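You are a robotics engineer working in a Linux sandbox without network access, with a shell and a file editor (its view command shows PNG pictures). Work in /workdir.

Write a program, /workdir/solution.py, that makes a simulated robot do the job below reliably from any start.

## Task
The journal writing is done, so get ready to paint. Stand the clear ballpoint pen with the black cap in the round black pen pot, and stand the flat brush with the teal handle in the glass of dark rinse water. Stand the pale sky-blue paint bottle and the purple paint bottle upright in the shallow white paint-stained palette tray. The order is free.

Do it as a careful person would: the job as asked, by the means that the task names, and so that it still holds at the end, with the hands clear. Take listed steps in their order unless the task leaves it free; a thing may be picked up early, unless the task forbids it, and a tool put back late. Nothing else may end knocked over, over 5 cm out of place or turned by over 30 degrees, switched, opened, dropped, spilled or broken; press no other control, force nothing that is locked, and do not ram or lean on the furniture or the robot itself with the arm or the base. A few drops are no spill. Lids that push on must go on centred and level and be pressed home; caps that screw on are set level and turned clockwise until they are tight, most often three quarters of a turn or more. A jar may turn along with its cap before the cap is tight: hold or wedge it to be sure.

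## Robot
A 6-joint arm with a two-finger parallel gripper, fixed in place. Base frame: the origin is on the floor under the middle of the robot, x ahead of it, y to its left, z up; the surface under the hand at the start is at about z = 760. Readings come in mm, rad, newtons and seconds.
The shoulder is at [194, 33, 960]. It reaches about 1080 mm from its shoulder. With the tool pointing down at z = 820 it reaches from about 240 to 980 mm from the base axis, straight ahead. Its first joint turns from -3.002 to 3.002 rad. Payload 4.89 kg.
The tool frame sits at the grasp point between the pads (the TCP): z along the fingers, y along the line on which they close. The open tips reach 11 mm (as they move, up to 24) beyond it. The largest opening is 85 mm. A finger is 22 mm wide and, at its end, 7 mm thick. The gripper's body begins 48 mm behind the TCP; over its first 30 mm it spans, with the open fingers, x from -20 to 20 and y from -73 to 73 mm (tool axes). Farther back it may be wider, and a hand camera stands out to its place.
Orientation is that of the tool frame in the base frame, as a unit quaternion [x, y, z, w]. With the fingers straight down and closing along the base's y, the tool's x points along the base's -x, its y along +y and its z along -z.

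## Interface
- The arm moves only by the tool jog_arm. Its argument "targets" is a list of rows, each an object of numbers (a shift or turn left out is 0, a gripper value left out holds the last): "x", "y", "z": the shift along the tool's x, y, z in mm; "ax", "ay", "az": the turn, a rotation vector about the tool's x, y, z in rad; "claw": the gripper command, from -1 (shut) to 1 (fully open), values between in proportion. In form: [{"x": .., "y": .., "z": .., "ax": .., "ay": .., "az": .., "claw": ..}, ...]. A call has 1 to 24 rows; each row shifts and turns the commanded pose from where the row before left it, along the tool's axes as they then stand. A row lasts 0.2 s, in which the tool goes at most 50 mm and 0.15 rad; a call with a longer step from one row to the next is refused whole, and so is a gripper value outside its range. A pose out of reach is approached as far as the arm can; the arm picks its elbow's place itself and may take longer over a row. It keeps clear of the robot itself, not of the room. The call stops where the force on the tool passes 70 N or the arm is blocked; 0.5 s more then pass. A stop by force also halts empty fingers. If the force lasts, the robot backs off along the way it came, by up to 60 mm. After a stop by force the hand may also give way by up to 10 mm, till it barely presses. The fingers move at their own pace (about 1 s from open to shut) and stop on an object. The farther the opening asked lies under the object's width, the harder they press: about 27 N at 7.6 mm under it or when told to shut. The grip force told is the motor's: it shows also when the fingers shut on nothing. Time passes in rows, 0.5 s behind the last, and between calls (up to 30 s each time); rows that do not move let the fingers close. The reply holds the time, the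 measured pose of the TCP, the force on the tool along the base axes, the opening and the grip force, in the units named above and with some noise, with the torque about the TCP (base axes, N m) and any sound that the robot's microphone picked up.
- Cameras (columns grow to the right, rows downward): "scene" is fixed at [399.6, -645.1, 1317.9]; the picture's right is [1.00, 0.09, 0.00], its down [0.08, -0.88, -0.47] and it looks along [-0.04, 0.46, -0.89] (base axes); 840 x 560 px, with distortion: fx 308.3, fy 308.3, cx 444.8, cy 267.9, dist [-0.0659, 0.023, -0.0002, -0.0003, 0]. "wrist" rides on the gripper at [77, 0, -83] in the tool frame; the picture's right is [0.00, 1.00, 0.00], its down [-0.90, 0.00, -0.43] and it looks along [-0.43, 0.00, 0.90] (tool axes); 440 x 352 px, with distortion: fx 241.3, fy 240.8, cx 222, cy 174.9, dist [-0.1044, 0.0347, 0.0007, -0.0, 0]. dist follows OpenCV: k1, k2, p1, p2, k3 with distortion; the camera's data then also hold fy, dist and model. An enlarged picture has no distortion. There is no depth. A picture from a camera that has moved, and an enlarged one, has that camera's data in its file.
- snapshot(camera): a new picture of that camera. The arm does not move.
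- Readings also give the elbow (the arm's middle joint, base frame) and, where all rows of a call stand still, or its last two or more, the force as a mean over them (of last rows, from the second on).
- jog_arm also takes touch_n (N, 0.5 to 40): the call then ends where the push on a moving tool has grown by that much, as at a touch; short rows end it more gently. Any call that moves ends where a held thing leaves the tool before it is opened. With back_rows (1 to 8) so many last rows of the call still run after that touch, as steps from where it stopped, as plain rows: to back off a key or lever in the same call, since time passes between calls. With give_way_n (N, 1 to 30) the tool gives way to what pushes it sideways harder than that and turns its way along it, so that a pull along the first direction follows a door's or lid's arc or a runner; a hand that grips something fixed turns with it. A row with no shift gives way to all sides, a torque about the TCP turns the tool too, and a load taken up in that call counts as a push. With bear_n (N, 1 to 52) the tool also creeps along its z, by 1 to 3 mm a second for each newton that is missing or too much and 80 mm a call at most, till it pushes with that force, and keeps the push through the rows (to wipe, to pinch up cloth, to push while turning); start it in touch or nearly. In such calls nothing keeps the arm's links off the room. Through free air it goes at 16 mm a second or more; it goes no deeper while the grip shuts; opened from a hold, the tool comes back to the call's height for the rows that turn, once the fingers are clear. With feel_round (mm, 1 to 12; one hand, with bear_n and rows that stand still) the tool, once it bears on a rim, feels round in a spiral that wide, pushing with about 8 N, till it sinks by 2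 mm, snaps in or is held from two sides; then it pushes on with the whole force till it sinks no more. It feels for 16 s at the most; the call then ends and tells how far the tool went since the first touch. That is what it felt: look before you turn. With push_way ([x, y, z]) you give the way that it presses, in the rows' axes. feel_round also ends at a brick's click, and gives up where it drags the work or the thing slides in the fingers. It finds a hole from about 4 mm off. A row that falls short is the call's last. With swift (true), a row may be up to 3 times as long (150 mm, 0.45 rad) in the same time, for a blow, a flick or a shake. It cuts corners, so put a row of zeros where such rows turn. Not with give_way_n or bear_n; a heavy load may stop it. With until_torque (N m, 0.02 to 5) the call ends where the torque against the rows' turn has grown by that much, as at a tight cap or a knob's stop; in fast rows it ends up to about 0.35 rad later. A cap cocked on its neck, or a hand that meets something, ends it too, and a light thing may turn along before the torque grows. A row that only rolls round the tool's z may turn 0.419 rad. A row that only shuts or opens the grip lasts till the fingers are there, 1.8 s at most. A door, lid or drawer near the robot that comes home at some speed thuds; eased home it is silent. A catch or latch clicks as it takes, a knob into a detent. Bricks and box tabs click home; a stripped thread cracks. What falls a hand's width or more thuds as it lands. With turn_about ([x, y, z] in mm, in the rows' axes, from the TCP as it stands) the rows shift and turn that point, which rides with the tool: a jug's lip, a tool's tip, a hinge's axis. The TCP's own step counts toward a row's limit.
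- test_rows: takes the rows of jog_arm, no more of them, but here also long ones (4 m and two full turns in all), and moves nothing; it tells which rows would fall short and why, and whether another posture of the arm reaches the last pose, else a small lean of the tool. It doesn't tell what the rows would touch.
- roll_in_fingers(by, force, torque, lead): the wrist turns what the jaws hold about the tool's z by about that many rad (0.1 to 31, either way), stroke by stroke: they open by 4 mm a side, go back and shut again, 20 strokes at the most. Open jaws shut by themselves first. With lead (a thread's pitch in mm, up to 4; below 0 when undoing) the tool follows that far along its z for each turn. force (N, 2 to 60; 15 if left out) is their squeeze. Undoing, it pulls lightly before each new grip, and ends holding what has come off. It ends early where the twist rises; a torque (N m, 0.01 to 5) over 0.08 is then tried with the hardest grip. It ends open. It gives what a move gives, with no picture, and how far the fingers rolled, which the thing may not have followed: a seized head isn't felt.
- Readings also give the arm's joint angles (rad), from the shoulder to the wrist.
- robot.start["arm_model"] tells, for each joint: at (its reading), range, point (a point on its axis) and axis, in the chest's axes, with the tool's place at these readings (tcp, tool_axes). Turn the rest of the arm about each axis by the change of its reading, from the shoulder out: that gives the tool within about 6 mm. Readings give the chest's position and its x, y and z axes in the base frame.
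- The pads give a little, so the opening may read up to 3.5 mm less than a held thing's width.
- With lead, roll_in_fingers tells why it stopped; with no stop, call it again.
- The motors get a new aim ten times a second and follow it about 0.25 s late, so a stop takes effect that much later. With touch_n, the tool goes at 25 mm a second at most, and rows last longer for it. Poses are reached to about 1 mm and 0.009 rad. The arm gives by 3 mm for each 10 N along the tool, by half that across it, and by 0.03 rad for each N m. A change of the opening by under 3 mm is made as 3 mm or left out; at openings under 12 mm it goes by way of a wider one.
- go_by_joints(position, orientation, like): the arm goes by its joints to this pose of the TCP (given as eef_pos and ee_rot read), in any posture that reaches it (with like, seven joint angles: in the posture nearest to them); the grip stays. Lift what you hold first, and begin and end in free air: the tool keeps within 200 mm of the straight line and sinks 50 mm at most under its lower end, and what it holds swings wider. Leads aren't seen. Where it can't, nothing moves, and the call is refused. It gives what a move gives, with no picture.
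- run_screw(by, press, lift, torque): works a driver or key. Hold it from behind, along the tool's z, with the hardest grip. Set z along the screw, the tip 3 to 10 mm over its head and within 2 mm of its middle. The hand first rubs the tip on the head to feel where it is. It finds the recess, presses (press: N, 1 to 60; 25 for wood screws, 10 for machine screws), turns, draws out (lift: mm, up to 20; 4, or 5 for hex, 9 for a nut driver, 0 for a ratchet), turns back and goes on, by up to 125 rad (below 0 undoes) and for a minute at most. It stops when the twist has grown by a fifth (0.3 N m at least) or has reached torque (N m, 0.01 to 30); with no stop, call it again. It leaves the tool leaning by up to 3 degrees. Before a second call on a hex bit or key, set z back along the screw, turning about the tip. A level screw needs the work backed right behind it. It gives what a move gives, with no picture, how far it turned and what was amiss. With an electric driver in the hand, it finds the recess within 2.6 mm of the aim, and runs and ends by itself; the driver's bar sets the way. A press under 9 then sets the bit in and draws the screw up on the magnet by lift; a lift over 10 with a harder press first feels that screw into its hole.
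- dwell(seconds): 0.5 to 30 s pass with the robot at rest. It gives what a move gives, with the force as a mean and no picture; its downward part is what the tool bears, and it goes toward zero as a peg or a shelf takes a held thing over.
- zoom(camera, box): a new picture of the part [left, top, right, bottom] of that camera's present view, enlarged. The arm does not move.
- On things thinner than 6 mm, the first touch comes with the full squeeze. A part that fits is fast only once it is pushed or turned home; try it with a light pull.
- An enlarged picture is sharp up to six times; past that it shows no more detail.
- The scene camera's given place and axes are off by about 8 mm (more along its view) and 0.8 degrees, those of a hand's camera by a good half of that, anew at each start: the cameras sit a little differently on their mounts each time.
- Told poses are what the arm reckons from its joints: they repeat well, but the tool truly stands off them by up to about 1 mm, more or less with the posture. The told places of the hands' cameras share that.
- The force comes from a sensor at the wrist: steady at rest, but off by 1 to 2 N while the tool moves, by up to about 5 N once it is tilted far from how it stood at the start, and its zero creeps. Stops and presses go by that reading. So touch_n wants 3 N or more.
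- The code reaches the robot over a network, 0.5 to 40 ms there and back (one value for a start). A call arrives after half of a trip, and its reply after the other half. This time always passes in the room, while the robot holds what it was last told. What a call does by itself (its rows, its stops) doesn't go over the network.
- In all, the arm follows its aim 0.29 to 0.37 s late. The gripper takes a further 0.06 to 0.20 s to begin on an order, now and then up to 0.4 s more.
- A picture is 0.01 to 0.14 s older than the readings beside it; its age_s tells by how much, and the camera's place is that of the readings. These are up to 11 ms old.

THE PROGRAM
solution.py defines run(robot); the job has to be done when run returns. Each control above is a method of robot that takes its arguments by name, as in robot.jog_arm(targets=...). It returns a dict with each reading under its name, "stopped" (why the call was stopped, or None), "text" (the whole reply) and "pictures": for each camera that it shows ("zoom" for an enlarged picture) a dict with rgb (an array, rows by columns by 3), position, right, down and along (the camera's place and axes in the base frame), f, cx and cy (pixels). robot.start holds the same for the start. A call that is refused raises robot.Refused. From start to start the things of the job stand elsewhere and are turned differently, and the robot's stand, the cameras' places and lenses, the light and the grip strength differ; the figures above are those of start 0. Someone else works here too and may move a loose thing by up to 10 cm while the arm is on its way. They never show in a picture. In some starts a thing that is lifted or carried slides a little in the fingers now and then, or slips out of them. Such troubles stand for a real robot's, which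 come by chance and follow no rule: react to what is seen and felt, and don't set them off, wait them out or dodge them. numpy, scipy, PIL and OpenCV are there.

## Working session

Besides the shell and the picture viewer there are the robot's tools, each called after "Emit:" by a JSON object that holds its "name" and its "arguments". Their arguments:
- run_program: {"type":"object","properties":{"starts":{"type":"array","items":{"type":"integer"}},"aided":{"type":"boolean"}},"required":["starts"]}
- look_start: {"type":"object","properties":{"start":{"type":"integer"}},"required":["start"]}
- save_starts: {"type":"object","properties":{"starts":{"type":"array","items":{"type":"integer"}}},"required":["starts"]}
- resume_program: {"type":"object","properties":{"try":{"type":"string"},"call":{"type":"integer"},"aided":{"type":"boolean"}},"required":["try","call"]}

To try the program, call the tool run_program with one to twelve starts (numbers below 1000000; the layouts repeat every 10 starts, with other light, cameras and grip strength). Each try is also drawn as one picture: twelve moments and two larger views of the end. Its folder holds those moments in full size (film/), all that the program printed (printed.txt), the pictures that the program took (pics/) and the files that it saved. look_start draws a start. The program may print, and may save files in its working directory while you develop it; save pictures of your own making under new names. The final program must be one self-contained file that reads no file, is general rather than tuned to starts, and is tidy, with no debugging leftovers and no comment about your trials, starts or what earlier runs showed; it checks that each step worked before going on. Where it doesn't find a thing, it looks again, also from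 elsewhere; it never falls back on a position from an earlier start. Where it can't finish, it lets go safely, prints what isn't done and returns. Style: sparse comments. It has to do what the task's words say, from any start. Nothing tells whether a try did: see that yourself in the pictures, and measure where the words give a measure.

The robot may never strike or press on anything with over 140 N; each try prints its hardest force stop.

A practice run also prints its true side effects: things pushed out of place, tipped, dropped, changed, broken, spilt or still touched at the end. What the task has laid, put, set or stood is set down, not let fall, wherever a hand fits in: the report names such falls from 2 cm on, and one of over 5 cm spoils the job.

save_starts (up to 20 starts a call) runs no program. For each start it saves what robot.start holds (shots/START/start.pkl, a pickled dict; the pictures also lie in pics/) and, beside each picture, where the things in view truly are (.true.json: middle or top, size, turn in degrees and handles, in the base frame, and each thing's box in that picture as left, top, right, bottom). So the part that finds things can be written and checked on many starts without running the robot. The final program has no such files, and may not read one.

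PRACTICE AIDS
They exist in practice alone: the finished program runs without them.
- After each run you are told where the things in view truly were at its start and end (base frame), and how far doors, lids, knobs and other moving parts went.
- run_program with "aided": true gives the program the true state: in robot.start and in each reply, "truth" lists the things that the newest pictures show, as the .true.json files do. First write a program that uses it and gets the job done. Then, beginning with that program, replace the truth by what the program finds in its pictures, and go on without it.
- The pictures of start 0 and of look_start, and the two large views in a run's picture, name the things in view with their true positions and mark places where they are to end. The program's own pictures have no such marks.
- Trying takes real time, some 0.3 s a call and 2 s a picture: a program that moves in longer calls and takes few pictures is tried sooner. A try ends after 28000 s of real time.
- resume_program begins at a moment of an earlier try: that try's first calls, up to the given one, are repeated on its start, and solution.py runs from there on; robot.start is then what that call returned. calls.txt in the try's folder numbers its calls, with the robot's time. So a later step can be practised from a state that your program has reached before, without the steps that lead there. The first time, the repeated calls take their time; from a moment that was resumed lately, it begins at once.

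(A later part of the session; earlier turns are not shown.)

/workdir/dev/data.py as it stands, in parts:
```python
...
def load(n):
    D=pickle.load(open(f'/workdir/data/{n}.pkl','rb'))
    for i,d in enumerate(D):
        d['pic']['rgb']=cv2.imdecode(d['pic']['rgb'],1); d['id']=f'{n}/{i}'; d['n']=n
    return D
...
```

```bash
cd /workdir/dev; cat view.py calib.py eyes.py hold.py
```

```text
from arm import *
import cv2


def hand_outline(width):
    """Balls (x, y, z, radius in tool axes) that cover what the hand hides from its camera."""
    h = width / 2
    end = TIP_REACH - 13 * (width / FULL_OPEN) ** 2.5
    pads = [(x, s * (h + 4), end - back, 6) for s in (-1, 1) for x in (-7, 0, 7) for back in range(3, 40, 5)]
    links = [(x, s * y, z, r) for s in (-1, 1) for x, y, z, r in (
        (5, h + 9, end - 42, 13), (5, h + 15, end - 52, 16), (5, 0.6 * h + 30, -50, 20), (5, 0.5 * h + 12, -55, 16))]
    return pads + links + [(3, y, -71, 27) for y in (-18, 0, 18)]


class View:
    """An undistorted picture of the hand camera, its colours as log brightness, redness and yellowness."""

    def __init__(self, picture, pose, width, load=()):
        pad = 24
        h, w = picture['rgb'].shape[:2]
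        lens = np.array([[picture['f'], 0, picture['cx']], [0, picture.get('fy', picture['f']), picture['cy']], [0, 0, 1]])
        self.lens = lens + [[0, 0, pad], [0, 0, pad], [0, 0, 0]]
        u, v = cv2.initUndistortRectifyMap(lens, np.array(picture.get('dist', np.zeros(5)), float), None, self.lens,
                                           (w + 2 * pad, h + 2 * pad), cv2.CV_32FC1)
        self.inside = (u > 0) & (u < w - 1) & (v > 0) & (v < h - 1)
        rgb = cv2.remap(picture['rgb'], u, v, cv2.INTER_CUBIC, borderMode=cv2.BORDER_REPLICATE)
        self.rgb = rgb
        r, g, b = np.log(cv2.GaussianBlur(rgb.astype(np.float32), (0, 0), 0.7) + 8).transpose(2, 0, 1)
        self.whole = np.dstack([(r + g + b) / 3, r - g, g - b])
        self.told = np.array([picture[k] for k in ('right', 'down', 'along')]), np.array(picture['position'])
        self.pose, self.hidden = pose, np.array([*hand_outline(width), *load])
        self.remount(np.zeros(6))

    def remount(self, mount):
        """Applies a correction (shift, turn) to the told place of the camera."""
        axes, position = self.told
        self.axes = Rot.from_rotvec(mount[3:]).as_matrix() @ axes
        self.position = position + mount[:3] @ axes
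        h, w = self.inside.shape
        rays = self.rays(np.stack(np.meshgrid(np.arange(0, w, 4) + 1.5, np.arange(0, h, 4) + 1.5), -1)) @ self.axes
        balls = self.pose[0] + self.hidden[:, :3] @ self.pose[1].T - self.position
        clear = (rays @ balls.T < np.sqrt(np.maximum(np.sum(balls ** 2, 1) - self.hidden[:, 3] ** 2, 0))).all(-1)
        self.free = self.inside & (cv2.resize(clear.astype(np.float32), (w, h)) > 0.8)
        self.colours = np.where(self.free[..., None], self.whole, np.float32('nan'))

    def rays(self, pixels):
        """Directions in the camera's axes."""
        return unit(np.concatenate([pixels, np.ones_like(pixels[..., :1])], -1) @ np.linalg.inv(self.lens).T)

    def project(self, points):
        q = (points - self.position).reshape(-1, 3).astype(np.float32) @ (self.lens @ self.axes).T.astype(np.float32)
        return (q[:, :2] / np.maximum(q[:, 2:], 1)).reshape(*points.shape[:-1], 2)

    def sample(self, points):
        """Colours at points in the room, channel first; NaN where out of sight."""
        pixels = self.project(points).reshape(len(points), -1, 2)
        colours = cv2.remap(self.colours, pixels, None, cv2.INTER_LINEAR, borderValue=(np.nan,) * 3)
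        return np.moveaxis(colours, -1, 0).reshape(3, *points.shape[:-1])
from view import *
from scipy.optimize import least_squares


def ray_pass(origin_a, a, origin_b, b):
    """For pairs of rays: the angle by which they miss each other, and the point where they come nearest."""
    gap, normal = origin_b - origin_a, np.cross(a, b)
    size = np.maximum(np.sum(normal ** 2, -1), 1e-6)
    s, t = (np.sum(np.cross(gap, v) * normal, -1) / size for v in (b, a))
    return np.sum(gap * unit(normal), -1) / np.maximum(np.hypot(s, t), 1), origin_a + s[:, None] * a


class Mount:
    """Works out how the hand camera truly sits from features that two pictures share."""
    SPREAD = np.array([4, 4, 4, 0.006, 0.006, 0.006])

    def __init__(self):
        self.correction = np.zeros(6)
        self.marks, self.pairs, self.points = [], [], []

    def add(self, view):
        grey = cv2.normalize(view.whole[..., 0], None, 0, 255, cv2.NORM_MINMAX, cv2.CV_8U)
        mask = cv2.erode(view.free.astype(np.uint8), np.ones((13, 13)))
        keys, looks = cv2.SIFT_create(700, contrastThreshold=0.02).detectAndCompute(grey, mask)
        if len(keys) < 10:
            return
        rays = view.rays(np.array([key.pt for key in keys]) - 0.25)
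        axes, at = view.told
        for (old_axes, old_at), old_rays, old_looks in self.marks:
            matches = cv2.BFMatcher().knnMatch(looks, old_looks, k=2)
            found = [(m.queryIdx, m.trainIdx) for m, n in matches if m.distance < 0.8 * n.distance]
            i, j = np.array(found, int).reshape(-1, 2).T
            a, b = rays[i] @ axes, old_rays[j] @ old_axes
            miss, point = ray_pass(at, a, old_at, b)
            good = (np.abs(miss) < 0.06) & (np.abs(point[:, 2] - DESK - 30) < 90) & (np.sum(a * b, 1) < 0.99)
            if good.sum() >= 5:
                picks = np.flatnonzero(good)[::1 + good.sum() // 40]
                self.pairs += [[(*axes, at, rays[i[k]]), (*old_axes, old_at, old_rays[j[k]])] for k in picks]
                self.points += list(point[picks])
        self.marks.append((view.told, rays, looks))

    def solve(self):
        if len(self.pairs) < 30:
            return
        sides = np.array(self.pairs).transpose(1, 0, 2, 3)

        def errors(scaled):
            shift, turn = np.split(scaled * self.SPREAD, 2)
            lines = [v for s in sides for v in (
                s[:, 3] + shift @ s[:, :3], np.einsum('ni,nij->nj', Rot.from_rotvec(-turn).apply(s[:, 4]), s[:, :3]))]
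            return np.r_[0.5 * scaled, ray_pass(*lines)[0] / 0.003]

        self.correction = least_squares(errors, self.correction / self.SPREAD, loss='soft_l1').x * self.SPREAD
from hold import *
from calib import Mount

CAMERA = np.array([77.0, 0.0, -83.0])
SURE = {'tray': 0.8, 'glass': 0.62, 'pot': 0.62, 'brush': 0.8, 'pen': 0.85, 'blue': 0.7, 'purple': 0.7, 'pink': 0.7}
LIKELY = {'tray': 0.72, 'glass': 0.54, 'pot': 0.54, 'brush': 0.62, 'pen': 0.6, 'blue': 0.55, 'purple': 0.55}
RADII = {'glass': 39, 'pot': 41, 'blue': 17.5, 'purple': 17.5, 'pink': 17.5}


def apart(a, b):
    return np.linalg.norm(a[:2] - b[:2])


def upright(pose):
    return pose[4] > 1


def models_of(name):
    return [MODELS[key] for key in (name, 'lying ' + name) if key in MODELS]


class Eyes:
    """Finds things with the hand camera and keeps track of where they were last seen."""

    def __init__(self, robot, arm):
        self.robot, self.arm = robot, arm
        self.mount = Mount()
        self.known, self.leaning, self.overview = {}, {}, []

    def posts(self, without=None):
        posts = []
        for name, pose in self.known.items():
            if name == without or (self.arm.load and name == self.arm.load.name):
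                continue
            u, w = heading(pose[3]), heading(pose[3] + TURN / 4)
            if name == 'tray':
                rim = [a * u + s * 66 * w for s in (-1, 1) for a in range(-112, 113, 14)]
                rim += [s * 116 * u + a * w for s in (-1, 1) for a in range(-56, 57, 14)]
                posts += [(*(pose[:3] + at)[:2], 3, pose[2] + 1) for at in rim]
            elif name in RADII and upright(pose):
                posts.append((*pose[:2], RADII[name], pose[2] + (10.5 if name in PAINTS else 1)))
            elif name in PAINTS:
                posts += [(*(pose[:3] + a * u)[:2], 17.5, pose[2] + 18) for a in (-30, -10, 15, 40)]
        for pose in self.leaning.values():
            posts += [(x, y, 12, z + 8) for x, y, z in pose[:3] - column(25, 50, 75, 100) * axis_of(pose)]
        return posts

    def middle(self):
        """A place well within the desk."""
        return np.mean([pose[:2] for pose in self.known.values()] or [self.arm.p[:2]], 0)

    def shoot(self):
        self.arm.stay()
        picture = self.robot.snapshot(camera='wrist')['pictures']['wrist']
        view = View(picture, self.arm.measured(), self.arm.width, self.arm.load.balls if self.arm.load else ())
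        if len(self.mount.marks) < 22 and not self.arm.load:
            self.mount.add(view)
            self.mount.solve()
        view.remount(self.mount.correction)
        return view

    def look_at(self, spot, yaw=None, slant=0.0, distance=305.0):
        """A picture with the spot in its clear part, from straight above or as near to the slant as the arm allows."""
        load, posts = self.arm.load, self.posts()
        tilts = load.tilt + np.array([-0.4, -0.2, 0]) if load and load.name in PAINTS else np.radians(np.arange(-38, 45, 8))
        yaws, tilts, sides = grid(circle(24), tilts, (-0.3, 0.3) if load else (0,))
        R = tool_axes(yaws, tilts)
        sight = np.einsum('nij,nj->ni', R, unit(np.c_[np.full(len(R), -0.25), sides, np.ones(len(R))]))
        level = {tilt: self.arm.height_over(posts, tool_axes(0.0, tilt)) for tilt in set(tilts)}
        lowest = np.array([level[tilt] for tilt in tilts]) + (R @ CAMERA)[:, 2] - spot[2]
        stops = spot[:3] - R @ CAMERA + sight * (np.maximum(DESK + distance - spot[2], lowest) / sight[:, 2])[:, None]
        cost = 4 * np.abs(tilts + 0.245 - slant) + (0 if yaw is None else 1.5 * np.abs(wrap(yaws - yaw)))
        if load:
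            cost += np.linalg.norm(stops[:, :2] - self.middle(), axis=1) / 120
        self.arm.go_best(stops[:, None], R, cost, posts, self.arm.width if load else FULL_OPEN)
        return self.shoot()

    def sweep(self, shift=0.0):
        """Pictures of all that lies within reach."""
        views = []
        inner = [(az, 400, -0.05) for az in (-85, -45, -5, 35, 75)]
        outer = [(az, 770, 0.2) for az in (70, 42, 14, -14, -42, -70)]
        for az, radius, slant in inner + outer:
            az = np.radians(az) + shift
            spot = self.arm.chain.base * [1, 1, 0] + radius * heading(az) + DESK * UP
            try:
                views.append(self.look_at(spot, az, slant, 440))
            except Dropped:
                raise
            except Trouble:
                continue
        return views

    def begin(self):
        """Surveys the desk, then pictures its busiest part from all sides to settle the camera's mount."""
        self.overview = self.sweep()
        if not self.mount.points:
            return
        points = np.array(self.mount.points)
        crowd = (np.linalg.norm(points[:, None, :2] - points[:, :2], axis=-1) < 120).sum(1)
        spot = self.arm.easy_reach(np.r_[points[crowd.argmax(), :2], DESK])
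        yaw = angles_of(self.arm.R)[0]
        for turn, slant in ((0, 0.3), (1.6, 0.0), (3.1, 0.3), (4.7, 0.0)):
            self.look_at(spot, yaw + turn, slant, 280)
        for view in self.overview:
            view.remount(self.mount.correction)

    def sightings(self, name, view, middle=None, reach=None, most=1):
        if middle is None:
            reach = view.position[2] - DESK
            middle = view.position + 0.5 * reach * view.axes[2]
        found = [f for model in models_of(name) for f in model.search(view, middle, reach, most)]
        return sorted(found, key=lambda f: -f[0])

    def note_neighbours(self, view, spot):
        for name in RADII:
            for score, pose in MODELS[name].search(view, spot, 220):
                if score > SURE[name] + 0.05:
                    self.known[name] = pose

    def examine(self, name, spot):
        """Looks closely at a place, if need be again from other sides; returns the best (score, pose, view)."""
        best, yaw = (0.0, None, None), None
        for slant in (0.0, 0.0, 0.3, -0.25):
            view = self.look_at(spot, yaw, slant)
            self.note_neighbours(view, spot)
            found = self.sightings(name, view, spot, 170)
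            if not found or found[0][0] < 0.42:
                if yaw is not None:
                    break
            else:
                score, pose = found[0]
                centred, spot = apart(pose, spot) < 50, pose
                if not centred:
                    continue
                best = max(best, (score, pose, view), key=lambda b: b[0])
                if score > SURE[name]:
                    break
            yaw = angles_of(self.arm.R)[0] + 1.6
        return best

    def leads(self, name):
        """Ever wider guesses at where a thing is, as batches of places."""
        def ranked(views):
            found = [f for view in views for f in self.sightings(name, view, most=2)]
            return [pose for score, pose in sorted(found, key=lambda f: -f[0]) if score > 0.35]

        if name in self.known:
            last = self.known[name]
            yield [last]
            yaw = angles_of(self.arm.R)[0]
            yield ranked([self.look_at(self.arm.easy_reach(last), yaw + turn, 0, 450) for turn in (0, np.pi)])
        else:
            yield ranked(self.overview)
        for shift in (0.25, 0.0):
            yield ranked(self.sweep(shift))

    def locate(self, name):
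        """Finds a thing anew; returns its pose and the picture that shows it."""
        best = (0.0, None, None)
        for batch, places in enumerate(self.leads(name)):
            tried = []
            for place in places:
                if len(tried) < 4 and best[0] < SURE[name] and all(apart(place, other) > 45 for other in tried):
                    tried.append(place)
                    try:
                        best = max(best, self.examine(name, place), key=lambda b: b[0])
                    except Dropped:
                        raise
                    except Trouble:
                        continue
            expected = batch == 0 and name in self.known and best[0] and apart(best[1], places[0]) < 10
            if best[0] > (LIKELY if batch or expected else SURE)[name]:
                self.known[name] = best[1]
                return best[1:]
        self.known.pop(name, None)
        raise Trouble(f'the {name} was not found')

    def rate_again(self, name, rate):
        """From where the hand is: how well the thing shows where it was."""
        offsets = np.pad(grid(range(-4, 5, 2), range(-4, 5, 2)).T, ((0, 0), (0, 3)))
        return rate(self.shoot(), self.known[name] + offsets).max()

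    def follow_up(self, name, least):
        """From where the hand is: the thing's pose if it is still about where it was, else None."""
        pose = self.known[name]
        model = models_of(name)[name in PAINTS and not upright(pose)]
        score, now = model.refine(self.shoot(), pose)
        return now if score > least and apart(now, pose) < 14 else None
from find import *

# Radius against the distance from the tip, for each pair of edges that a stick shows.
OUTLINES = {'brush': [((0, 19, 30, 41, 51, 61, 77, 90, 125), (9.2, 8.7, 8.1, 6.6, 4.7, 4.6, 5.1, 5.0, 4.2))],
            'pen': [((0, 8, 16), (0.5, 2.3, 4.25)), ((0, 8, 14), (0.5, 2.3, 1.5))]}


def rate_holds(view, edges, name, holds):
    """Ways for a stick to lie between the pads: swing, tool z at the pads, length to the tip, shift, skew and roll."""
    p, R = view.pose
    swing, level, grip, shift, skew, roll = holds.T
    camera, slope = R.T @ (view.position - p), np.tan(np.radians(np.linspace(-30, 10.5, 56)))[:, None]
    ahead = (camera[0] - (camera[2] - level) * slope) / np.maximum(np.cos(swing) - np.sin(swing) * slope, 1e-3)
    from_tip = grip - ahead

    def read(image, along, aside=0.0):
        points = np.stack([along * np.cos(swing), shift + skew * along + aside, level + along * np.sin(swing)], -1)
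        return cv2.remap(image, view.project(p + points @ R.T), None, cv2.INTER_LINEAR)

    radii = [np.interp(from_tip, *outline) for outline in OUTLINES[name]]
    fit = np.mean([read(edges, ahead, s * (r - np.maximum(r - 5, 0) * roll ** 2)) for r in radii for s in (-1, 1)], 0) - 0.5
    if name == 'brush':
        c, end = (np.moveaxis(read(view.whole, along), -1, 0) for along in (ahead, grip - column(188, 192, 196, 204, 208, 212)))
        fit += np.select([from_tip > 61, from_tip < 19], [teal(c), orange(c)], (1 - teal(c)) * (1 - orange(c)) / 2) - 0.5
        fit += 0.02 * (teal(end)[:3].sum(0) - teal(end)[3:].sum(0))
    return np.where(from_tip > 0, fit, 0).mean(0)


def find_hold(view, name, grip):
    """How a stick lies in the fingers, told from its width and its ends: its tip and its way back, in tool axes."""
    slope = cv2.blur(cv2.Sobel(view.whole, -1, 1, 0, ksize=1), (1, 9))
    strength = unlike(np.moveaxis(slope, -1, 0), np.zeros(3))
    edges, found = (strength / (strength + 0.08)).astype(np.float32), []
    for swing in np.radians(range(-20, 101, 10)):
        hold, spread = np.array([swing, 20, grip, 0, 0, 0.3]), np.array([0.07, 2, 7, 1.2, 0.012, 0.3])
        for draw in np.random.default_rng(0).normal(size=(7, 250, 6)):
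            holds = hold + draw * spread
            scores = rate_holds(view, edges, name, holds) - np.sum(((holds[:, 1:3] - [20, grip]) / [60, 140]) ** 2, 1)
            elite = np.argsort(-scores)[:25]
            hold, spread = holds[elite].mean(0), 0.3 * spread + 0.8 * holds[elite].std(0)
        found.append((scores[elite].mean(), *hold[:3]))
    _, swing, level, grip = max(found)
    way = np.array([np.cos(swing), 0, np.sin(swing)])
    return level * UP + grip * way, -way
```

```bash
cd /workdir/dev; cat find.py; cat harness.py p_drop.py build.py
```

```text
from view import *

TURN = 2 * np.pi


def ramp(x, zero, one):
    return np.clip((x - zero) / (one - zero), 0, 1)


def band(x, low, high, soft):
    return ramp(x, low - soft, low) * ramp(x, high + soft, high)


def share(values, least=0.5):
    """Per candidate, the mean over the points in sight; it fades where too few of them are."""
    values = values.reshape(len(values), -1)
    seen = np.isfinite(values)
    return np.where(seen, values, 0).sum(1) / np.maximum(seen.sum(1), least * values.shape[1])


def gold(c):
    return ramp(c[2], 0.16, 0.36) * band(c[1], 0.15, 0.38, 0.1)


def sky_blue(c):
    return band(c[1], -0.24, -0.06, 0.08) * band(c[2], -0.25, -0.06, 0.06) * ramp(c[0], 3.7, 4.2)


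def purple(c):
    return ramp(-c[2], 0.14, 0.3) * band(c[1] / np.maximum(-c[2], 0.1), 0.45, 1.15, 0.3)


def pink(c):
    return ramp(c[1], 0.3, 0.55) * ramp(c[1] / np.maximum(-c[2], 0.1), 1.1, 1.5) * ramp(-c[2], 0.1, 0.2)


def teal(c):
    return ramp(c[1], 0.04, -0.12) * band(c[2], -0.04, 0.2, 0.07)


def orange(c):
    return ramp(c[1], 0.26, 0.38) * ramp(c[2], 0.15, 0.35)


def grey(c):
    return band(c[1], 0.0, 0.14, 0.1) * band(c[2], -0.16, 0.02, 0.12)


def unlike(a, b):
    return np.sqrt((a[0] - b[0]) ** 2 + 9 * (a[1] - b[1]) ** 2 + 9 * (a[2] - b[2]) ** 2)


def ridge(middle, left, right):
    """How far a colour stands out the same way from both its neighbours."""
    a, b = middle - left, middle - right
    return np.sqrt(np.maximum(a[0] * b[0] + 9 * (a[1] * b[1] + a[2] * b[2]), 0))


def axis_of(poses):
    yaw, pitch = poses[..., 3], poses[..., 4]
    return np.stack([np.cos(yaw) * np.cos(pitch), np.sin(yaw) * np.cos(pitch), np.sin(pitch)], -1)


class Probe:
    """Samples a view around candidate poses (x, y, z, yaw, pitch): along the axis, across it and toward the camera."""

    def __init__(self, view, poses, flat=False):
        self.view, self.origin = view, poses[:, None, :3]
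        axis = axis_of(poses)
        self.sight = unit(view.position - poses[:, :3])
        across = unit(np.cross(UP if flat else self.sight + 1e-4, axis))
        self.frame = np.stack([axis, across, np.cross(axis, across)], 1)

    def __call__(self, along, across=0.0, out=0.0):
        local = np.stack(np.broadcast_arrays(along, across, out), -1)
        points = self.origin + local.reshape(-1, 3) @ self.frame
        return self.view.sample(points).reshape(3, -1, *local.shape[:-1])

    def around(self, along, radius, angles):
        return self(along, radius * np.sin(angles), radius * np.cos(angles))


def circle(n):
    return (np.arange(n) + 0.5) * TURN / n


def column(*values):
    return np.array(values, float)[:, None]


FRONT = np.radians([-50, -25, 0, 25, 50])


def rate_standing(view, poses, paint):
    """A bottle upright, placed by the middle of its cap: sticker in a gold ring, gold side, coloured shoulder."""
    at = Probe(view, poses)
    top, side = ramp(at.sight[:, 2], 0.25, 0.7), ramp(at.sight[:, 2], 1.0, 0.85)
    sticker = at.around(10.5, column(3, 7.5), circle(8))
    ring = at.around(10.5, 11.8, circle(16))
    rim = share(ramp(ring[2] - share(sticker[2], 0.1)[:, None], 0.08, 0.35) * ramp(ring[2], 0.0, 0.15))
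    cap = share(gold(at.around(column(-7, 0, 7), 13.5, FRONT)))
    shoulder = share(paint(at.around(column(-13.5, -17, -21), column(14.5, 16.5, 17.5), FRONT)))
    colour = (top * share(paint(sticker)) + side * shoulder) / (top + side)
    return np.sqrt(colour * (top * rim ** 2 + side * cap) / (top + side))


def rate_lying(view, poses, paint):
    at = Probe(view, poses)
    cap = share(gold(at.around(column(38, 45, 52), 13.5, FRONT)))
    shoulder = share(paint(at.around(column(31, 27, 23), column(14.5, 16.5, 17.5), FRONT)))
    foot = share(paint(at.around(column(-38.5, -42), 17.5, FRONT)))
    along, sides = column(-35, -20, -5, 10, 22), np.array([-1, 1])
    outside = at(along, 22 * sides)
    outline = share(ramp(unlike(at(along, 14 * sides), outside), 0.1, 0.5) * (1 - paint(outside)))
    return (cap * shoulder * (0.2 + 0.8 * foot) * outline) ** 0.4


def rate_brush(view, poses):
    at = Probe(view, poses)
    along = np.linspace(-94, 35, 12)
    middle = at(along[:, None], np.array([-1.2, 1.2]))
    redder = np.fmin(at(along, -9)[1], at(along, 9)[1])[..., None] - middle[1]
    handle = share(teal(middle) * ramp(redder, 0.0, 0.3))
    collar = share(teal(at(np.array([28, 32, 36]))))
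    metal = at(np.array([43, 48, 56, 66]))
    ferrule = share((1 - teal(metal)) * ramp(metal[2], 0.25, 0.12))
    bristles = share(orange(at(column(84, 90, 96), np.array([-2, 2]))))
    end = 1 - share(teal(at(np.array([-104, -110, -118]))))
    return np.sqrt(handle * ferrule * end) * (0.65 + 0.15 * collar + 0.2 * bristles)


def rate_pen(view, poses):
    at = Probe(view, poses)
    along = np.linspace(-50, 52, 10)
    barrel = (at(along, -2) + at(along, 2)) / 2
    left, right = at(along, -11), at(along, 11)
    level = share(barrel[0], 0.1)[:, None]
    near = at(along, -7), at(along, 7)
    line = np.minimum(ridge(barrel, *near), ridge(barrel, left, right))
    even = ramp(np.abs(barrel[0] - level), 0.6, 0.2) * ramp(unlike(left, right), 1.0, 0.4) * band(level, 3.6, 4.4, 0.3)
    clear = share(ramp(line, 0.08, 0.35) * grey(barrel) * even, 0.7)
    along = np.array([-86, -78, -70, -64, -59])
    cap = at(along[:, None], np.array([-3.5, -1.2, 1.2, 3.5]))
    dark = cap[0].min(-1)
    beside = (at(along, -10)[0] + at(along, 10)[0]) / 2
    broad = ramp(level - np.sort(cap[0], -1)[..., 2], -0.1, 0.3)
    black = share(ramp(level - dark, 0.1, 0.55) * ramp(beside - dark, -0.15, 0.25) * grey(cap.mean(-1)) * (0.4 + 0.6 * broad))
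    joint = share(ramp(at(np.array([-53.5, 54]))[0] - at(np.array([-58.5, 60]))[0], 0.0, 0.45))
    along = np.array([-112, -103, 82, 92])
    ends = 1 - share(ramp(ridge(at(along), at(along, -7.5), at(along, 7.5)), 0.15, 0.4), 1)
    return np.sqrt(clear * black * ends) * (0.75 + 0.25 * joint)


def rate_leaning_pen(view, poses):
    at = Probe(view, poses)
    along = np.linspace(-88, -66, 5)
    dark = at(along[:, None], np.array([-2.5, 0, 2.5]))[0].min(-1)
    cap = share(ramp(np.minimum(at(along, -10)[0], at(along, 10)[0]) - dark, 0.0, 0.4))
    along = np.linspace(-42, 48, 10)
    barrel = (at(along, -2) + at(along, 2)) / 2
    return np.sqrt(cap) * share(ramp(ridge(barrel, at(along, -7), at(along, 7)), 0.05, 0.25) * grey(barrel))


def rate_leaning_brush(view, poses):
    at = Probe(view, poses)
    along = np.linspace(-92, 25, 12)
    middle = at(along)
    handle = share(teal(middle) * ramp(np.fmax(at(along, -9)[1], at(along, 9)[1]) - middle[1], 0.0, 0.2))
    return handle * (1 - 0.7 * share(teal(at(np.array([-112, -120, -128])))))


def rim_line(view, poses, radius, gap):
    """Colours on a level circle and just beside it, as the camera sees it: inner, on, outer."""
    turn = circle(24)
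    out = np.stack([np.cos(turn), np.sin(turn), 0 * turn], -1)
    points = poses[:, None, :3] + radius * out
    aside = unit(np.cross(np.cross(UP, out), view.position - points))
    return [view.sample(points + k * gap * aside) for k in (-1, 0, 1)]


def dull(c):
    return ramp(c[2], 0.16, 0.06) * band(c[0], 3.1, 4.15, 0.35) * band(c[1], 0, 0.2, 0.08)


def stained(c):
    return ramp(np.abs(c[1] - 0.07), 0.06, 0.18) * ramp(c[2], 0.08, 0.0)


def rate_pot(view, poses):
    at = Probe(view, poses)
    inner, rim, outer = rim_line(view, poses, 39, 4.5)
    line = ramp(unlike(rim, outer), 0.08, 0.5) * (0.4 + 0.6 * ramp(ridge(rim, inner, outer), 0.05, 0.3))
    line = share(line * ramp(rim[0], 4.6, 4.2) * band(rim[1], 0, 0.25, 0.1), 0.7)
    floor = at.around(-90, column(10, 22, 31), circle(8))
    even = ramp(np.abs(floor[0] - share(floor[0], 0.1)[:, None, None]), 0.6, 0.25)
    return line * np.sqrt(share(dull(floor) * even))


def rate_glass(view, poses):
    at = Probe(view, poses)
    water = at.around(-30, column(10, 22, 30), circle(12))[0]
    shore = at.around(-30, 36, circle(12))[0]
    black = share(np.maximum(ramp(water, 3.3, 2.8), 0.6 * ramp(water, 4.7, 5.0)), 0.7)
    edge = share(ramp(shore - water[:, -1], 0.15, 0.8), 0.7)
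    inner, rim, outer = rim_line(view, poses, 37.5, 3.5)
    line = share(ramp(unlike(rim, outer), 0.05, 0.5), 0.7)
    return black * np.sqrt(edge * line)


def rate_flanks(view, poses, radius, depths):
    """A dark upright vessel seen from close beside it: both its edges stand out."""
    at = Probe(view, poses)
    edge = radius / np.sqrt(max(1 - (radius / np.linalg.norm((view.position - poses[:, :3].mean(0))[:2])) ** 2, 0.3))
    sides = []
    for s in (-1, 1):
        inner, outer = (at(-column(*depths), s * (edge + np.array(offsets))).mean(-1) for offsets in ((-3, -5, -7, -9), (4, 6, 8)))
        sides.append(share(ramp(unlike(inner, outer), 0.1, 0.4) * ramp(inner[0], 4.4, 4.1)))
    return np.sqrt(sides[0] * sides[1])


def rate_tray(view, poses):
    at = Probe(view, poses, flat=True)
    ends, sides = np.linspace(-50, 50, 6), np.linspace(-100, 100, 9)
    edges = []
    for s in (-1, 1):
        for inner, outer in ((at(s * 113, ends), at(s * 121, ends)), (at(sides, s * 63), at(sides, s * 71))):
            edges.append(share(ramp(unlike(inner, outer), 0.12, 0.6) * grey(inner), 0.3))
    edges = np.sort(edges, 0)
    floor = at(np.linspace(-95, 95, 9)[:, None], np.array([-48, 48]), -13)
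    pale = share(grey(floor) * ramp(floor[0], 3.6, 4.1) * ramp(floor[2], 0.02, -0.03), 0.3)
    stains = share(stained(at(np.linspace(-70, 70, 12)[:, None], np.linspace(-28, 28, 5), -13)), 0.3)
    return (0.1 * edges[0] + 0.3 * edges[1:].sum(0)) * np.sqrt(pale * ramp(stains, -0.04, 0.15))


def blur(x, along, across=None):
    return cv2.blur(np.nan_to_num(x), (across or along, along))


def flanks(c, cells):
    return np.roll(c, cells, -1), np.roll(c, -cells, -1)


class Model:
    """How to find one kind of thing: a quick hint over a plane through one of its parts, then a rating of poses."""

    def __init__(self, rate, height, hint, step, seeds, turns=0, part=0.0):
        self.rate, self.height, self.hint, self.step = rate, DESK + height, hint, step
        self.seeds, self.turns, self.part = seeds, turns, part

    def guesses(self, view, middle, reach):
        span = np.arange(-reach, reach + 1, self.step, dtype=np.float32)
        poses, hints = [], []
        for yaw in circle(self.turns or 1) / 2:
            plane = np.r_[middle[:2], self.height] + span[:, None, None] * heading(yaw) + span[:, None] * heading(yaw + TURN / 4)
            hint = np.nan_to_num(self.hint(view.sample(plane if self.turns else plane + self.part * UP))).ravel()
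            hint[(span[:, None] ** 2 + span ** 2).ravel() > reach ** 2] = 0
            keep = np.flatnonzero(hint > 0.15)
            for angles in [(yaw, 0), (yaw + np.pi, 0)] if self.turns else [(0, TURN / 4)]:
                poses.append(np.c_[plane.reshape(-1, 3)[keep], np.tile(angles, (len(keep), 1))])
                hints.append(hint[keep])
        poses = np.concatenate(poses)[np.argsort(-np.concatenate(hints))[:self.seeds]]
        poses[:, :2] -= self.part * axis_of(poses)[:, :2]
        return poses

    def search(self, view, middle, reach, most=1):
        """The best distinct (score, pose) within reach of a place."""
        poses = self.guesses(view, middle, reach)
        scores = self.rate(view, poses) if len(poses) else []
        found = []
        while len(found) < most + 2 and len(poses) and scores.max() > 0.1:
            start = poses[scores.argmax()]
            found.append(self.refine(view, start))
            apart = np.linalg.norm(poses[:, :2] - start[:2], axis=1) > 25
            poses, scores = poses[apart], scores[apart]
        return sorted(found, key=lambda f: -f[0])[:most]

    def refine(self, view, pose):
        spread = np.array([2.5 * self.step, self.step, 3 / self.turns] if self.turns else [self.step, self.step, 0])
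        for draw in np.random.default_rng(0).normal(size=(7, 150, 3)):
            u = heading(pose[3])
            steps = np.r_[draw, -draw] * spread
            poses = pose + steps @ [[u[0], u[1], 0, 0, 0], [-u[1], u[0], 0, 0, 0], [0, 0, 0, 1, 0]]
            scores = self.rate(view, poses)
            elite = np.argsort(-scores)[:30]
            pose = poses[elite].mean(0)
            spread = 0.3 * spread + 0.8 * steps[elite].std(0)
        return float(scores[elite].mean()), pose


def standing_bottle(paint):
    return Model(lambda view, poses: rate_standing(view, poses, paint), 91.5,
                 lambda c: np.sqrt((blur(gold(c), 9) + 0.1) * ramp(blur(paint(c), 13), 0, 0.15)), 3, 3000)


def lying_bottle(paint):
    return Model(lambda view, poses: rate_lying(view, poses, paint), 20,
                 lambda c: np.sqrt(blur(paint(c), 3, 5) * blur(ramp(c[2], 0.25, 0.4), 11, 5)), 4, 6000, 18, 27)


PAINTS = {'blue': sky_blue, 'purple': purple, 'pink': pink}
MODELS = {
    'tray': Model(rate_tray, 17, lambda c: blur(grey(c) * ramp(c[0], 3.6, 4.1) + stained(c), 33, 19)
                  * ramp(blur(stained(c), 21, 9), 0, 0.15), 7, 8000, 30),
    'glass': Model(rate_glass, 80, lambda c: blur(ramp(c[0], 3.3, 2.8), 13), 4, 5000, part=-30),
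    'pot': Model(rate_pot, 97, lambda c: blur(dull(c), 15) - 0.3, 3, 15000, part=-90),
    'brush': Model(rate_brush, 6, lambda c: blur(teal(c) * ramp(np.fmin(*flanks(c[1], 3)) - c[1], 0, 0.3), 41, 1), 3, 2000, 45, -30),
    'pen': Model(rate_pen, 8, lambda c: blur(grey(c) * ramp(ridge(c, *flanks(c, 3)), 0.08, 0.35), 37, 1), 3, 12000, 60),
    **{name: standing_bottle(paint) for name, paint in PAINTS.items()},
    **{'lying ' + name: lying_bottle(paint) for name, paint in PAINTS.items()},
}
"""Development harness: logs what the program does, and keeps its pictures."""
import numpy as np, pickle, cv2, time, traceback
def install(ns):
    f=open('log.txt','w'); t0=time.time(); S={'n':0,'data':[]}
    def say(*a): print(*a,file=f,flush=True)
    def fmt(v):
        if isinstance(v,np.ndarray): return str((np.r_[v[:3].round(1),np.degrees(v[3:]).round(1)] if v.shape==(5,) else v.round(1)).tolist()) if v.size<7 else '..'
        if isinstance(v,(tuple,list)): return '('+' '.join(fmt(x) for x in v[:4])+')'
        if isinstance(v,(float,np.floating)): return f'{v:.2f}'
        if isinstance(v,(str,int,bool,np.bool_,type(None))): return str(v)
        return '_'
    def trace(cls,name,pre=False):
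        g=getattr(cls,name)
        def h(self,*a,**k):
            if pre: say('>>',name,fmt(a))
            try: r=g(self,*a,**k)
            except Exception as e: say('  !!',name,fmt(a),repr(e)); raise
            say('  ',name,fmt(a),'->',fmt(r)); return r
        setattr(cls,name,h)
    A,E,J=ns['Arm'],ns['Eyes'],ns['Job']
    for n in ('examine','locate'): trace(E,n)
    for n in ('pick','stand_bottle','stand_stick','is_home','put_back'): trace(J,n,True)
    g=A.follow
    def follow(self,poses,width=None,**o):
        try: return g(self,poses,width,**o)
        finally:
            r=self.reply
            if len(poses)>1 or width is not None or r['stopped']:
                say(f"      t={r['t']:.1f} p={np.round(r['eef_pos'],1).tolist()} a={np.degrees(ns['angles_of'](self.R)[:2]).round().tolist()} w={r['width']} F={r['contact_force']} {(r['stopped'] or '').replace('the force on the tool changed by as much as was asked','TOUCH').split('; the commanded')[0]} {r.get('sound','')}")
            if 'truth' in r: S['truth']=r['truth']
    A.follow=follow
    gs=E.shoot
    def shoot(self):
        v=gs(self); S['n']+=1; say(f"      #{S['n']-1} real {time.time()-t0:.0f}s",self.mount.correction[:3].round(1) if len(self.mount.marks)<23 and S['n']<24 else '')
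        S['data'].append(dict(rgb=cv2.imencode('.png',v.rgb)[1],lens=v.lens,axes=v.axes,position=v.position,free=np.packbits(v.free),pose=v.pose,told=v.told,width=self.arm.width,load=self.arm.load and tuple(self.arm.load),note=S.get('note'),truth=S.get('truth'))); return v
    E.shoot=shoot
    gr=ns['Model'].refine
    gf=E.follow_up
    def fu(self,name,least,*a):
        out=[]
        def refine(m,v,p): r=gr(m,v,p); out.append(r); return r
        ns['Model'].refine=refine
        try: r=gf(self,name,least,*a)
        finally: ns['Model'].refine=gr
        say('   follow_up',name,fmt(out[-1]) if out else '','ok' if r is not None else 'LOST'); return r
    E.follow_up=fu
    trace(E,'rate_again')
    gfh=ns['find_hold']
    def fh(v,n,g): r=gfh(v,n,g); say('   hold',n,round(g),r[0].round(),round(np.degrees(np.arctan2(-r[1][2],-r[1][0])))); return r
    ns['find_hold']=fh
    for n,st in list(ns['STICKS'].items()):
        def rl(v,p,g=st.rate_leaning):
            r=g(v,p); S['lean']=S.get('lean',[])[-2:]+[r]
            say('   leaning',round(float(r.max()),2),'with last',round(float(np.minimum(r,S['lean'][-2]).max()),2) if len(S['lean'])>1 and len(r)==len(S['lean'][-2]) else ''); return r
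        ns['STICKS'][n]=st._replace(rate_leaning=rl)
    S['say']=say
    return S
def go(ns,run,robot,opts):
    S=install(ns)
    if opts:
        import importlib; importlib.import_module(opts[0]).patch(ns,S,robot,*opts[1:])
    try: run(robot)
    finally: pickle.dump(S['data'],open('views.pkl','wb'))
"""Practice only: lets the load fall at a random point of its way, to exercise the recovery."""
import numpy as np
def patch(ns,S,robot,chance='0.7',salt='0'):
    rng=np.random.default_rng(int(abs(robot.start['pictures']['wrist']['f'])*1000)+int(salt))
    plan={n:int(rng.integers(4,44)) for n in ('blue','purple','brush','pen') if rng.random()<float(chance)}
    S['say']('PLAN',plan)
    A=ns['Arm']; g=A.follow
    def follow(self,poses,width=None,**o):
        n=self.load and self.load.name
        if n in plan and not o and width is None and len(poses)>1:
            if plan[n]<len(poses):
                k=plan.pop(n); load,self.load=self.load,None; w=self.width
                if k>3: g(self,poses[:k-3])
                g(self,poses[max(k-3,0):k+1],w+14)
                S['say']('FORCED DROP',n,self.p.round())
                self.load=load
                return g(self,[(self.p,self.R)],0)
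            plan[n]-=len(poses)
        return g(self,poses,width,**o)
    A.follow=follow
"""build.py [dev] : writes /workdir/solution.py from the modules."""
import re,sys
head='''"""Stands the pen in the pen pot, the brush in the rinse glass, and the sky-blue and purple bottles in the tray.

Lengths are in mm and angles in rad. A thing's pose is (x, y, z, yaw, pitch) in the base frame.
"""
import itertools
from collections import namedtuple

import cv2
import numpy as np
from scipy.optimize import least_squares
from scipy.spatial.transform import Rotation as Rot
'''
parts=[]
for m in ('kin','arm','view','calib','find','hold','eyes','job'):
    s=open(f'/workdir/dev/{m}.py').read()
    s='\n'.join(l for l in s.split('\n') if not re.match(r'(import|from) ',l))
    if len(sys.argv)<2: s=s.replace("        self.rgb = rgb\n","")
    parts.append(s.strip('\n'))
text=head+'\n'+'\n\n\n'.join(parts)+'\n'
if len(sys.argv)>1:
    text+='''

_run=run
def run(robot):
    import sys; sys.path.insert(0,'/workdir/dev')
    import harness
    harness.go(globals(),_run,robot,%r)
'''%(sys.argv[2:],)
open('/workdir/solution.py','w').write(text)
print(len(text.split('\n')),'lines')
```

```bash
cd /workdir; grep -n -i -E "FORCED|PLAN|!!" runs/021_start226/log.txt | cut -c1-200 | head -30; ls runs/021_start226 runs/021_start226/film; cat dev/pv.py
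```

```text
1:PLAN {'blue': 30, 'purple': 5}
73:FORCED DROP blue [426. -39. 959.]
75:  !! stand_bottle (blue [382.7, -22.0, 777.0, 273.8, 0.0] False) Dropped('the blue slipped out of the fingers')
93:  !! pick (blue) Trouble('there is no way for the arm')
109:  !! pick (blue) Trouble('there is no way for the arm')
125:  !! pick (blue) Trouble('there is no way for the arm')
163:FORCED DROP purple [899. 228. 930.]
165:  !! examine (tray [382.0, -22.0, 777.0, 274.0, 0.0]) Dropped('the purple slipped out of the fingers')
166:  !! locate (tray) Dropped('the purple slipped out of the fingers')
331:  !! pick (blue) Trouble('there is no way for the arm')
347:  !! pick (blue) Trouble('there is no way for the arm')
363:  !! pick (blue) Trouble('there is no way for the arm')
379:  !! pick (blue) Trouble('there is no way for the arm')
435:  !! pick (blue) Trouble('there is no way for the arm')
451:  !! pick (blue) Trouble('there is no way for the arm')
467:  !! pick (blue) Trouble('there is no way for the arm')
483:  !! pick (blue) Trouble('there is no way for the arm')
runs/021_start226:
calls.txt
film
film.png
log.txt
pics
printed.txt
solution.py
views.pkl

runs/021_start226/film:
00_0s.png
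01_24s.png
02_45s.png
03_76s.png
04_99s.png
05_126s.png
06_151s.png
07_189s.png
08_238s.png
09_302s.png
10_354s.png
11_426s.png
import sys,pickle,cv2,numpy as np
d=pickle.load(open(f'/workdir/runs/{sys.argv[1]}/views.pkl','rb'))
ims=[]
for i in map(int,sys.argv[2:]):
    im=cv2.imdecode(d[i]['rgb'],1)[...,::-1]
    im=np.ascontiguousarray((255*(im/255.)**0.7).astype(np.uint8))
    cv2.putText(im,f'#{i}',(5,20),0,0.6,(0,255,255),2); ims.append(im)
n=min(3,len(ims))
while len(ims)%n: ims.append(0*ims[0])
cv2.imwrite('/tmp/m.png',np.vstack([np.hstack(ims[i:i+n]) for i in range(0,len(ims),n)]))
```

```bash
cd /workdir/dev; python pv.py 021_start226 96 97 98; sed -n 60,95p ../runs/021_start226/log.txt | cut -c1-200
```

```text
      #21 real 150s [-0.8  1.3  1.6]
   follow_up blue (0.98 [873.3, 251.9, 851.5, 0.0, 90.0]) ok
      t=98.6 p=[874.4, 251.7, 823.5] a=[-63.0, 10.0] w=52.4 F=[-0.4, -0.1, -0.1]  
      t=100.0 p=[874.3, 251.7, 823.8] a=[-63.0, 10.0] w=33.2 F=[-0.6, -0.3, 0.6]  
      t=101.5 p=[874.3, 251.6, 883.5] a=[-63.0, 10.0] w=33.2 F=[-0.9, 0.1, -0.9]  
   pick (blue) -> None
      t=106.0 p=[479.3, -11.0, 966.9] a=[-53.0, -13.0] w=33.2 F=[0.1, 0.0, -0.8]  
      #22 real 181s [-0.8  1.3  1.6]
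   examine (tray [382.4, -22.0, 777.0, 94.0, 0.0]) -> (0.98 [382.7, -22.0, 777.0, 273.8, 0.0] _)
   locate (tray) -> ([382.7, -22.0, 777.0, 273.8, 0.0] _)
>> stand_bottle (blue [382.7, -22.0, 777.0, 273.8, 0.0] False)
      t=108.7 p=[452.6, -25.6, 963.0] a=[-82.0, -6.0] w=33.2 F=[0.3, -0.1, -1.1]  
      t=110.1 p=[425.0, -38.9, 959.0] a=[-111.0, 0.0] w=47.7 F=[0.0, -0.2, -0.3]  
FORCED DROP blue [426. -39. 959.]
      t=111.5 p=[424.9, -38.8, 959.0] a=[-111.0, 0.0] w=0.0 F=[-0.3, -0.2, -0.3]  
  !! stand_bottle (blue [382.7, -22.0, 777.0, 273.8, 0.0] False) Dropped('the blue slipped out of the fingers')
>> is_home (blue)
      t=113.3 p=[403.8, -72.3, 965.8] a=[-68.0, -14.0] w=85.1 F=[0.3, 0.2, 0.0]  
      #23 real 203s 
   examine (tray [382.7, -22.0, 777.0, 273.8, 0.0]) -> (0.92 [381.8, -21.6, 777.0, 274.0, 0.0] _)
   locate (tray) -> ([381.8, -21.6, 777.0, 274.0, 0.0] _)
      t=115.5 p=[446.5, -89.4, 965.1] a=[-68.0, -14.0] w=85.1 F=[0.3, -0.1, -0.1]  
      #24 real 209s 
      t=117.6 p=[399.7, -57.7, 966.2] a=[-68.0, -14.0] w=85.1 F=[0.3, -0.5, -0.2]  
      #25 real 215s 
   examine (blue [425.8, -38.8, 760.0, 0.0, 0.0]) -> (0.96 [377.6, -8.1, 780.0, 188.2, 0.0] _)
   locate (blue) -> ([377.6, -8.1, 780.0, 188.2, 0.0] _)
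   is_home (blue) -> False
>> pick (blue)
      t=119.5 p=[398.1, -59.1, 966.6] a=[-68.0, -14.0] w=85.1 F=[0.3, 0.2, -0.3]  
      #26 real 221s 
   examine (blue [377.6, -8.1, 780.0, 188.2, 0.0]) -> (0.96 [377.4, -7.9, 780.0, 188.6, 0.0] _)
   locate (blue) -> ([377.4, -7.9, 780.0, 188.6, 0.0] _)
  !! pick (blue) Trouble('there is no way for the arm')
>> is_home (blue)
      t=121.5 p=[402.7, -70.9, 965.4] a=[-68.0, -14.0] w=85.1 F=[0.4, 0.2, -0.3]  
```

View /tmp/m.png

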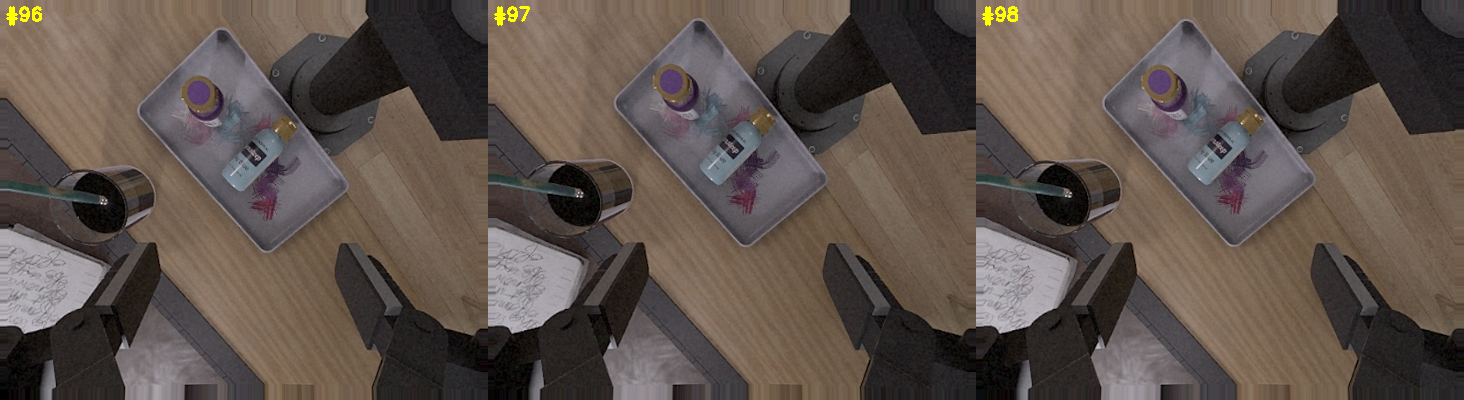

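```bash
cd /workdir; grep -l -E "Dropped" runs/01[0-9]_*/log.txt runs/020_*/log.txt 2>/dev/null; for r in 016_start204 016_start208; do d=$(ls -d runs/*_${r#*_} | tail -1); echo $d; grep -n -B7 -A1 -m1 "Dropped" $d/log.txt | cut -c1-170; done; ls shots | head -50 | tr '\n' ' '; python - <<'E'
import json,glob
for s in range(10):
    f=glob.glob(f'/workdir/shots/{s}/*scene*.true.json') or glob.glob(f'/workdir/shots/{s}/pics/*scene*.true.json')
    d=json.load(open(f[0]))
    if s==0: print(json.dumps(d)[:2500])
E
```

```text
runs/016_start204/log.txt
runs/016_start208/log.txt
runs/016_start204
155-      t=207.1 p=[70.9, -573.1, 797.6] a=[-133.0, -0.0] w=29.7 F=[-0.5, 0.6, 0.6]  
156-      t=210.3 p=[70.8, -573.1, 783.7] a=[-133.0, -0.0] w=29.7 F=[-0.7, 0.2, 1.0] stopped in row 14: TOUCH 
157-      t=212.7 p=[71.0, -573.0, 784.3] a=[-133.0, -0.0] w=9.7 F=[-0.5, 0.5, 0.3]  
158-      t=214.2 p=[70.8, -572.7, 844.0] a=[-133.0, -0.0] w=9.7 F=[-0.5, 0.4, -0.2]  
159-   pick (brush) -> None
160->> stand_stick (brush)
161-      t=215.9 p=[117.4, -539.7, 935.8] a=[-135.0, -3.0] w=0.0 F=[-0.4, 0.3, 0.2] stopped in row 6: the held thing left the tool 
162:  !! examine (glass [269.8, -349.4, 840.0, 0.0, 90.0]) Dropped('the brush slipped out of the fingers')
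163-  !! locate (glass) Dropped('the brush slipped out of the fingers')
runs/016_start208
60-   follow_up blue (0.87 [873.8, 202.1, 851.5, 0.0, 90.0]) ok
61-      t=98.0 p=[875.3, 200.7, 821.9] a=[-63.0, 10.0] w=52.5 F=[0.2, 0.5, -0.1]  
62-      t=99.4 p=[875.3, 200.9, 821.7] a=[-63.0, 10.0] w=33.6 F=[0.0, 0.4, 0.5]  
63-      t=100.8 p=[875.5, 200.9, 881.4] a=[-63.0, 10.0] w=33.6 F=[-0.2, 0.2, -1.2]  
64-   pick (blue) -> None
65->> stand_bottle (blue)
66-      t=103.3 p=[700.5, 170.8, 956.2] a=[-43.0, -1.0] w=0.0 F=[0.4, 0.1, -0.2] stopped in row 10: the held thing left the tool 
67:  !! examine (tray [439.6, 81.1, 777.0, 301.8, 0.0]) Dropped('the blue slipped out of the fingers')
68-  !! locate (tray) Dropped('the blue slipped out of the fingers')
0 1 10 11 12 13 14 15 16 17 18 19 2 3 4 5 6 7 8 9 {"time_s": 0.0, "things": [{"name": "ballpoint pen", "centre": [363.0, -661.0, 768.0], "size": [7.0, 8.0, 144.0], "yaw": -175.0, "tilt": 89, "foot_top_z": [763.0, 773.0], "box": [379, 434, 460, 440]}, {"name": "pen pot", "centre": [161.0, -467.0, 809.0], "size": [80.0, 80.0, 98.0], "yaw": -179.0, "tilt": 0, "foot_top_z": [760.0, 858.0], "box": [278, 266, 346, 331]}, {"name": "flat brush", "centre": [14.0, -586.0, 765.0], "size": [200.0, 19.0, 11.0], "yaw": 49.0, "tilt": 0, "foot_top_z": [760.0, 771.0], "box": [165, 321, 277, 408]}, {"name": "rinse glass", "centre": [424.0, -341.0, 800.0], "size": [77.0, 75.0, 80.0], "yaw": 29.0, "tilt": 0, "foot_top_z": [760.0, 840.0], "box": [448, 227, 492, 281]}, {"name": "paint bottle", "centre": [867.0, -438.0, 807.0], "size": [35.0, 35.0, 88.0], "yaw": 37.0, "tilt": 0, "foot_top_z": [763.0, 851.0], "box": [685, 311, 732, 340]}, {"name": "palette tray", "top": [606.0, -57.0, 764.0], "size": [234.0, 134.0], "yaw": -112.0}, {"name": "paint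 bottle", "centre": [869.0, -473.0, 807.0], "size": [35.0, 35.0, 88.0], "yaw": -73.0, "tilt": 0, "foot_top_z": [763.0, 851.0], "box": [690, 330, 740, 357]}, {"name": "pen cap", "centre": [295.0, -669.0, 769.0], "size": [11.0, 13.0, 49.0], "yaw": -175.0, "tilt": 89, "foot_top_z": [763.0, 775.0], "box": [355, 432, 386, 441]}]}
```

```bash
cd /workdir; python - <<'E'
import json,glob,cv2,numpy as np
ims=[]
for s in range(10):
    fs=sorted(glob.glob(f'/workdir/shots/{s}/**/*scene*.true.json',recursive=True))
    d=json.load(open(fs[0]))
    print(s,[(t['name'].split()[-1],[int(v) for v in t.get('centre',t.get('top'))[:2]],int(t['yaw'])) for t in d['things'] if t['name']!='pen cap'])
    im=cv2.imread(fs[0].replace('.true.json','.png'))[60:520,100:840]
    ims.append(cv2.resize(im,None,fx=0.66,fy=0.66,interpolation=cv2.INTER_AREA))
ims+= [0*ims[0]]*2
cv2.imwrite('/tmp/m.png',np.vstack([np.hstack(ims[i:i+3]) for i in range(0,12,3)]))
E
```

```text
0 [('pen', [363, -661], -175), ('pot', [161, -467], -179), ('brush', [14, -586], 49), ('glass', [424, -341], 29), ('bottle', [867, -438], 37), ('tray', [606, -57], -112), ('bottle', [869, -473], -73)]Traceback (most recent call last):
  File "<stdin>", line 6, in <module>
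KeyError: 'yaw'
```

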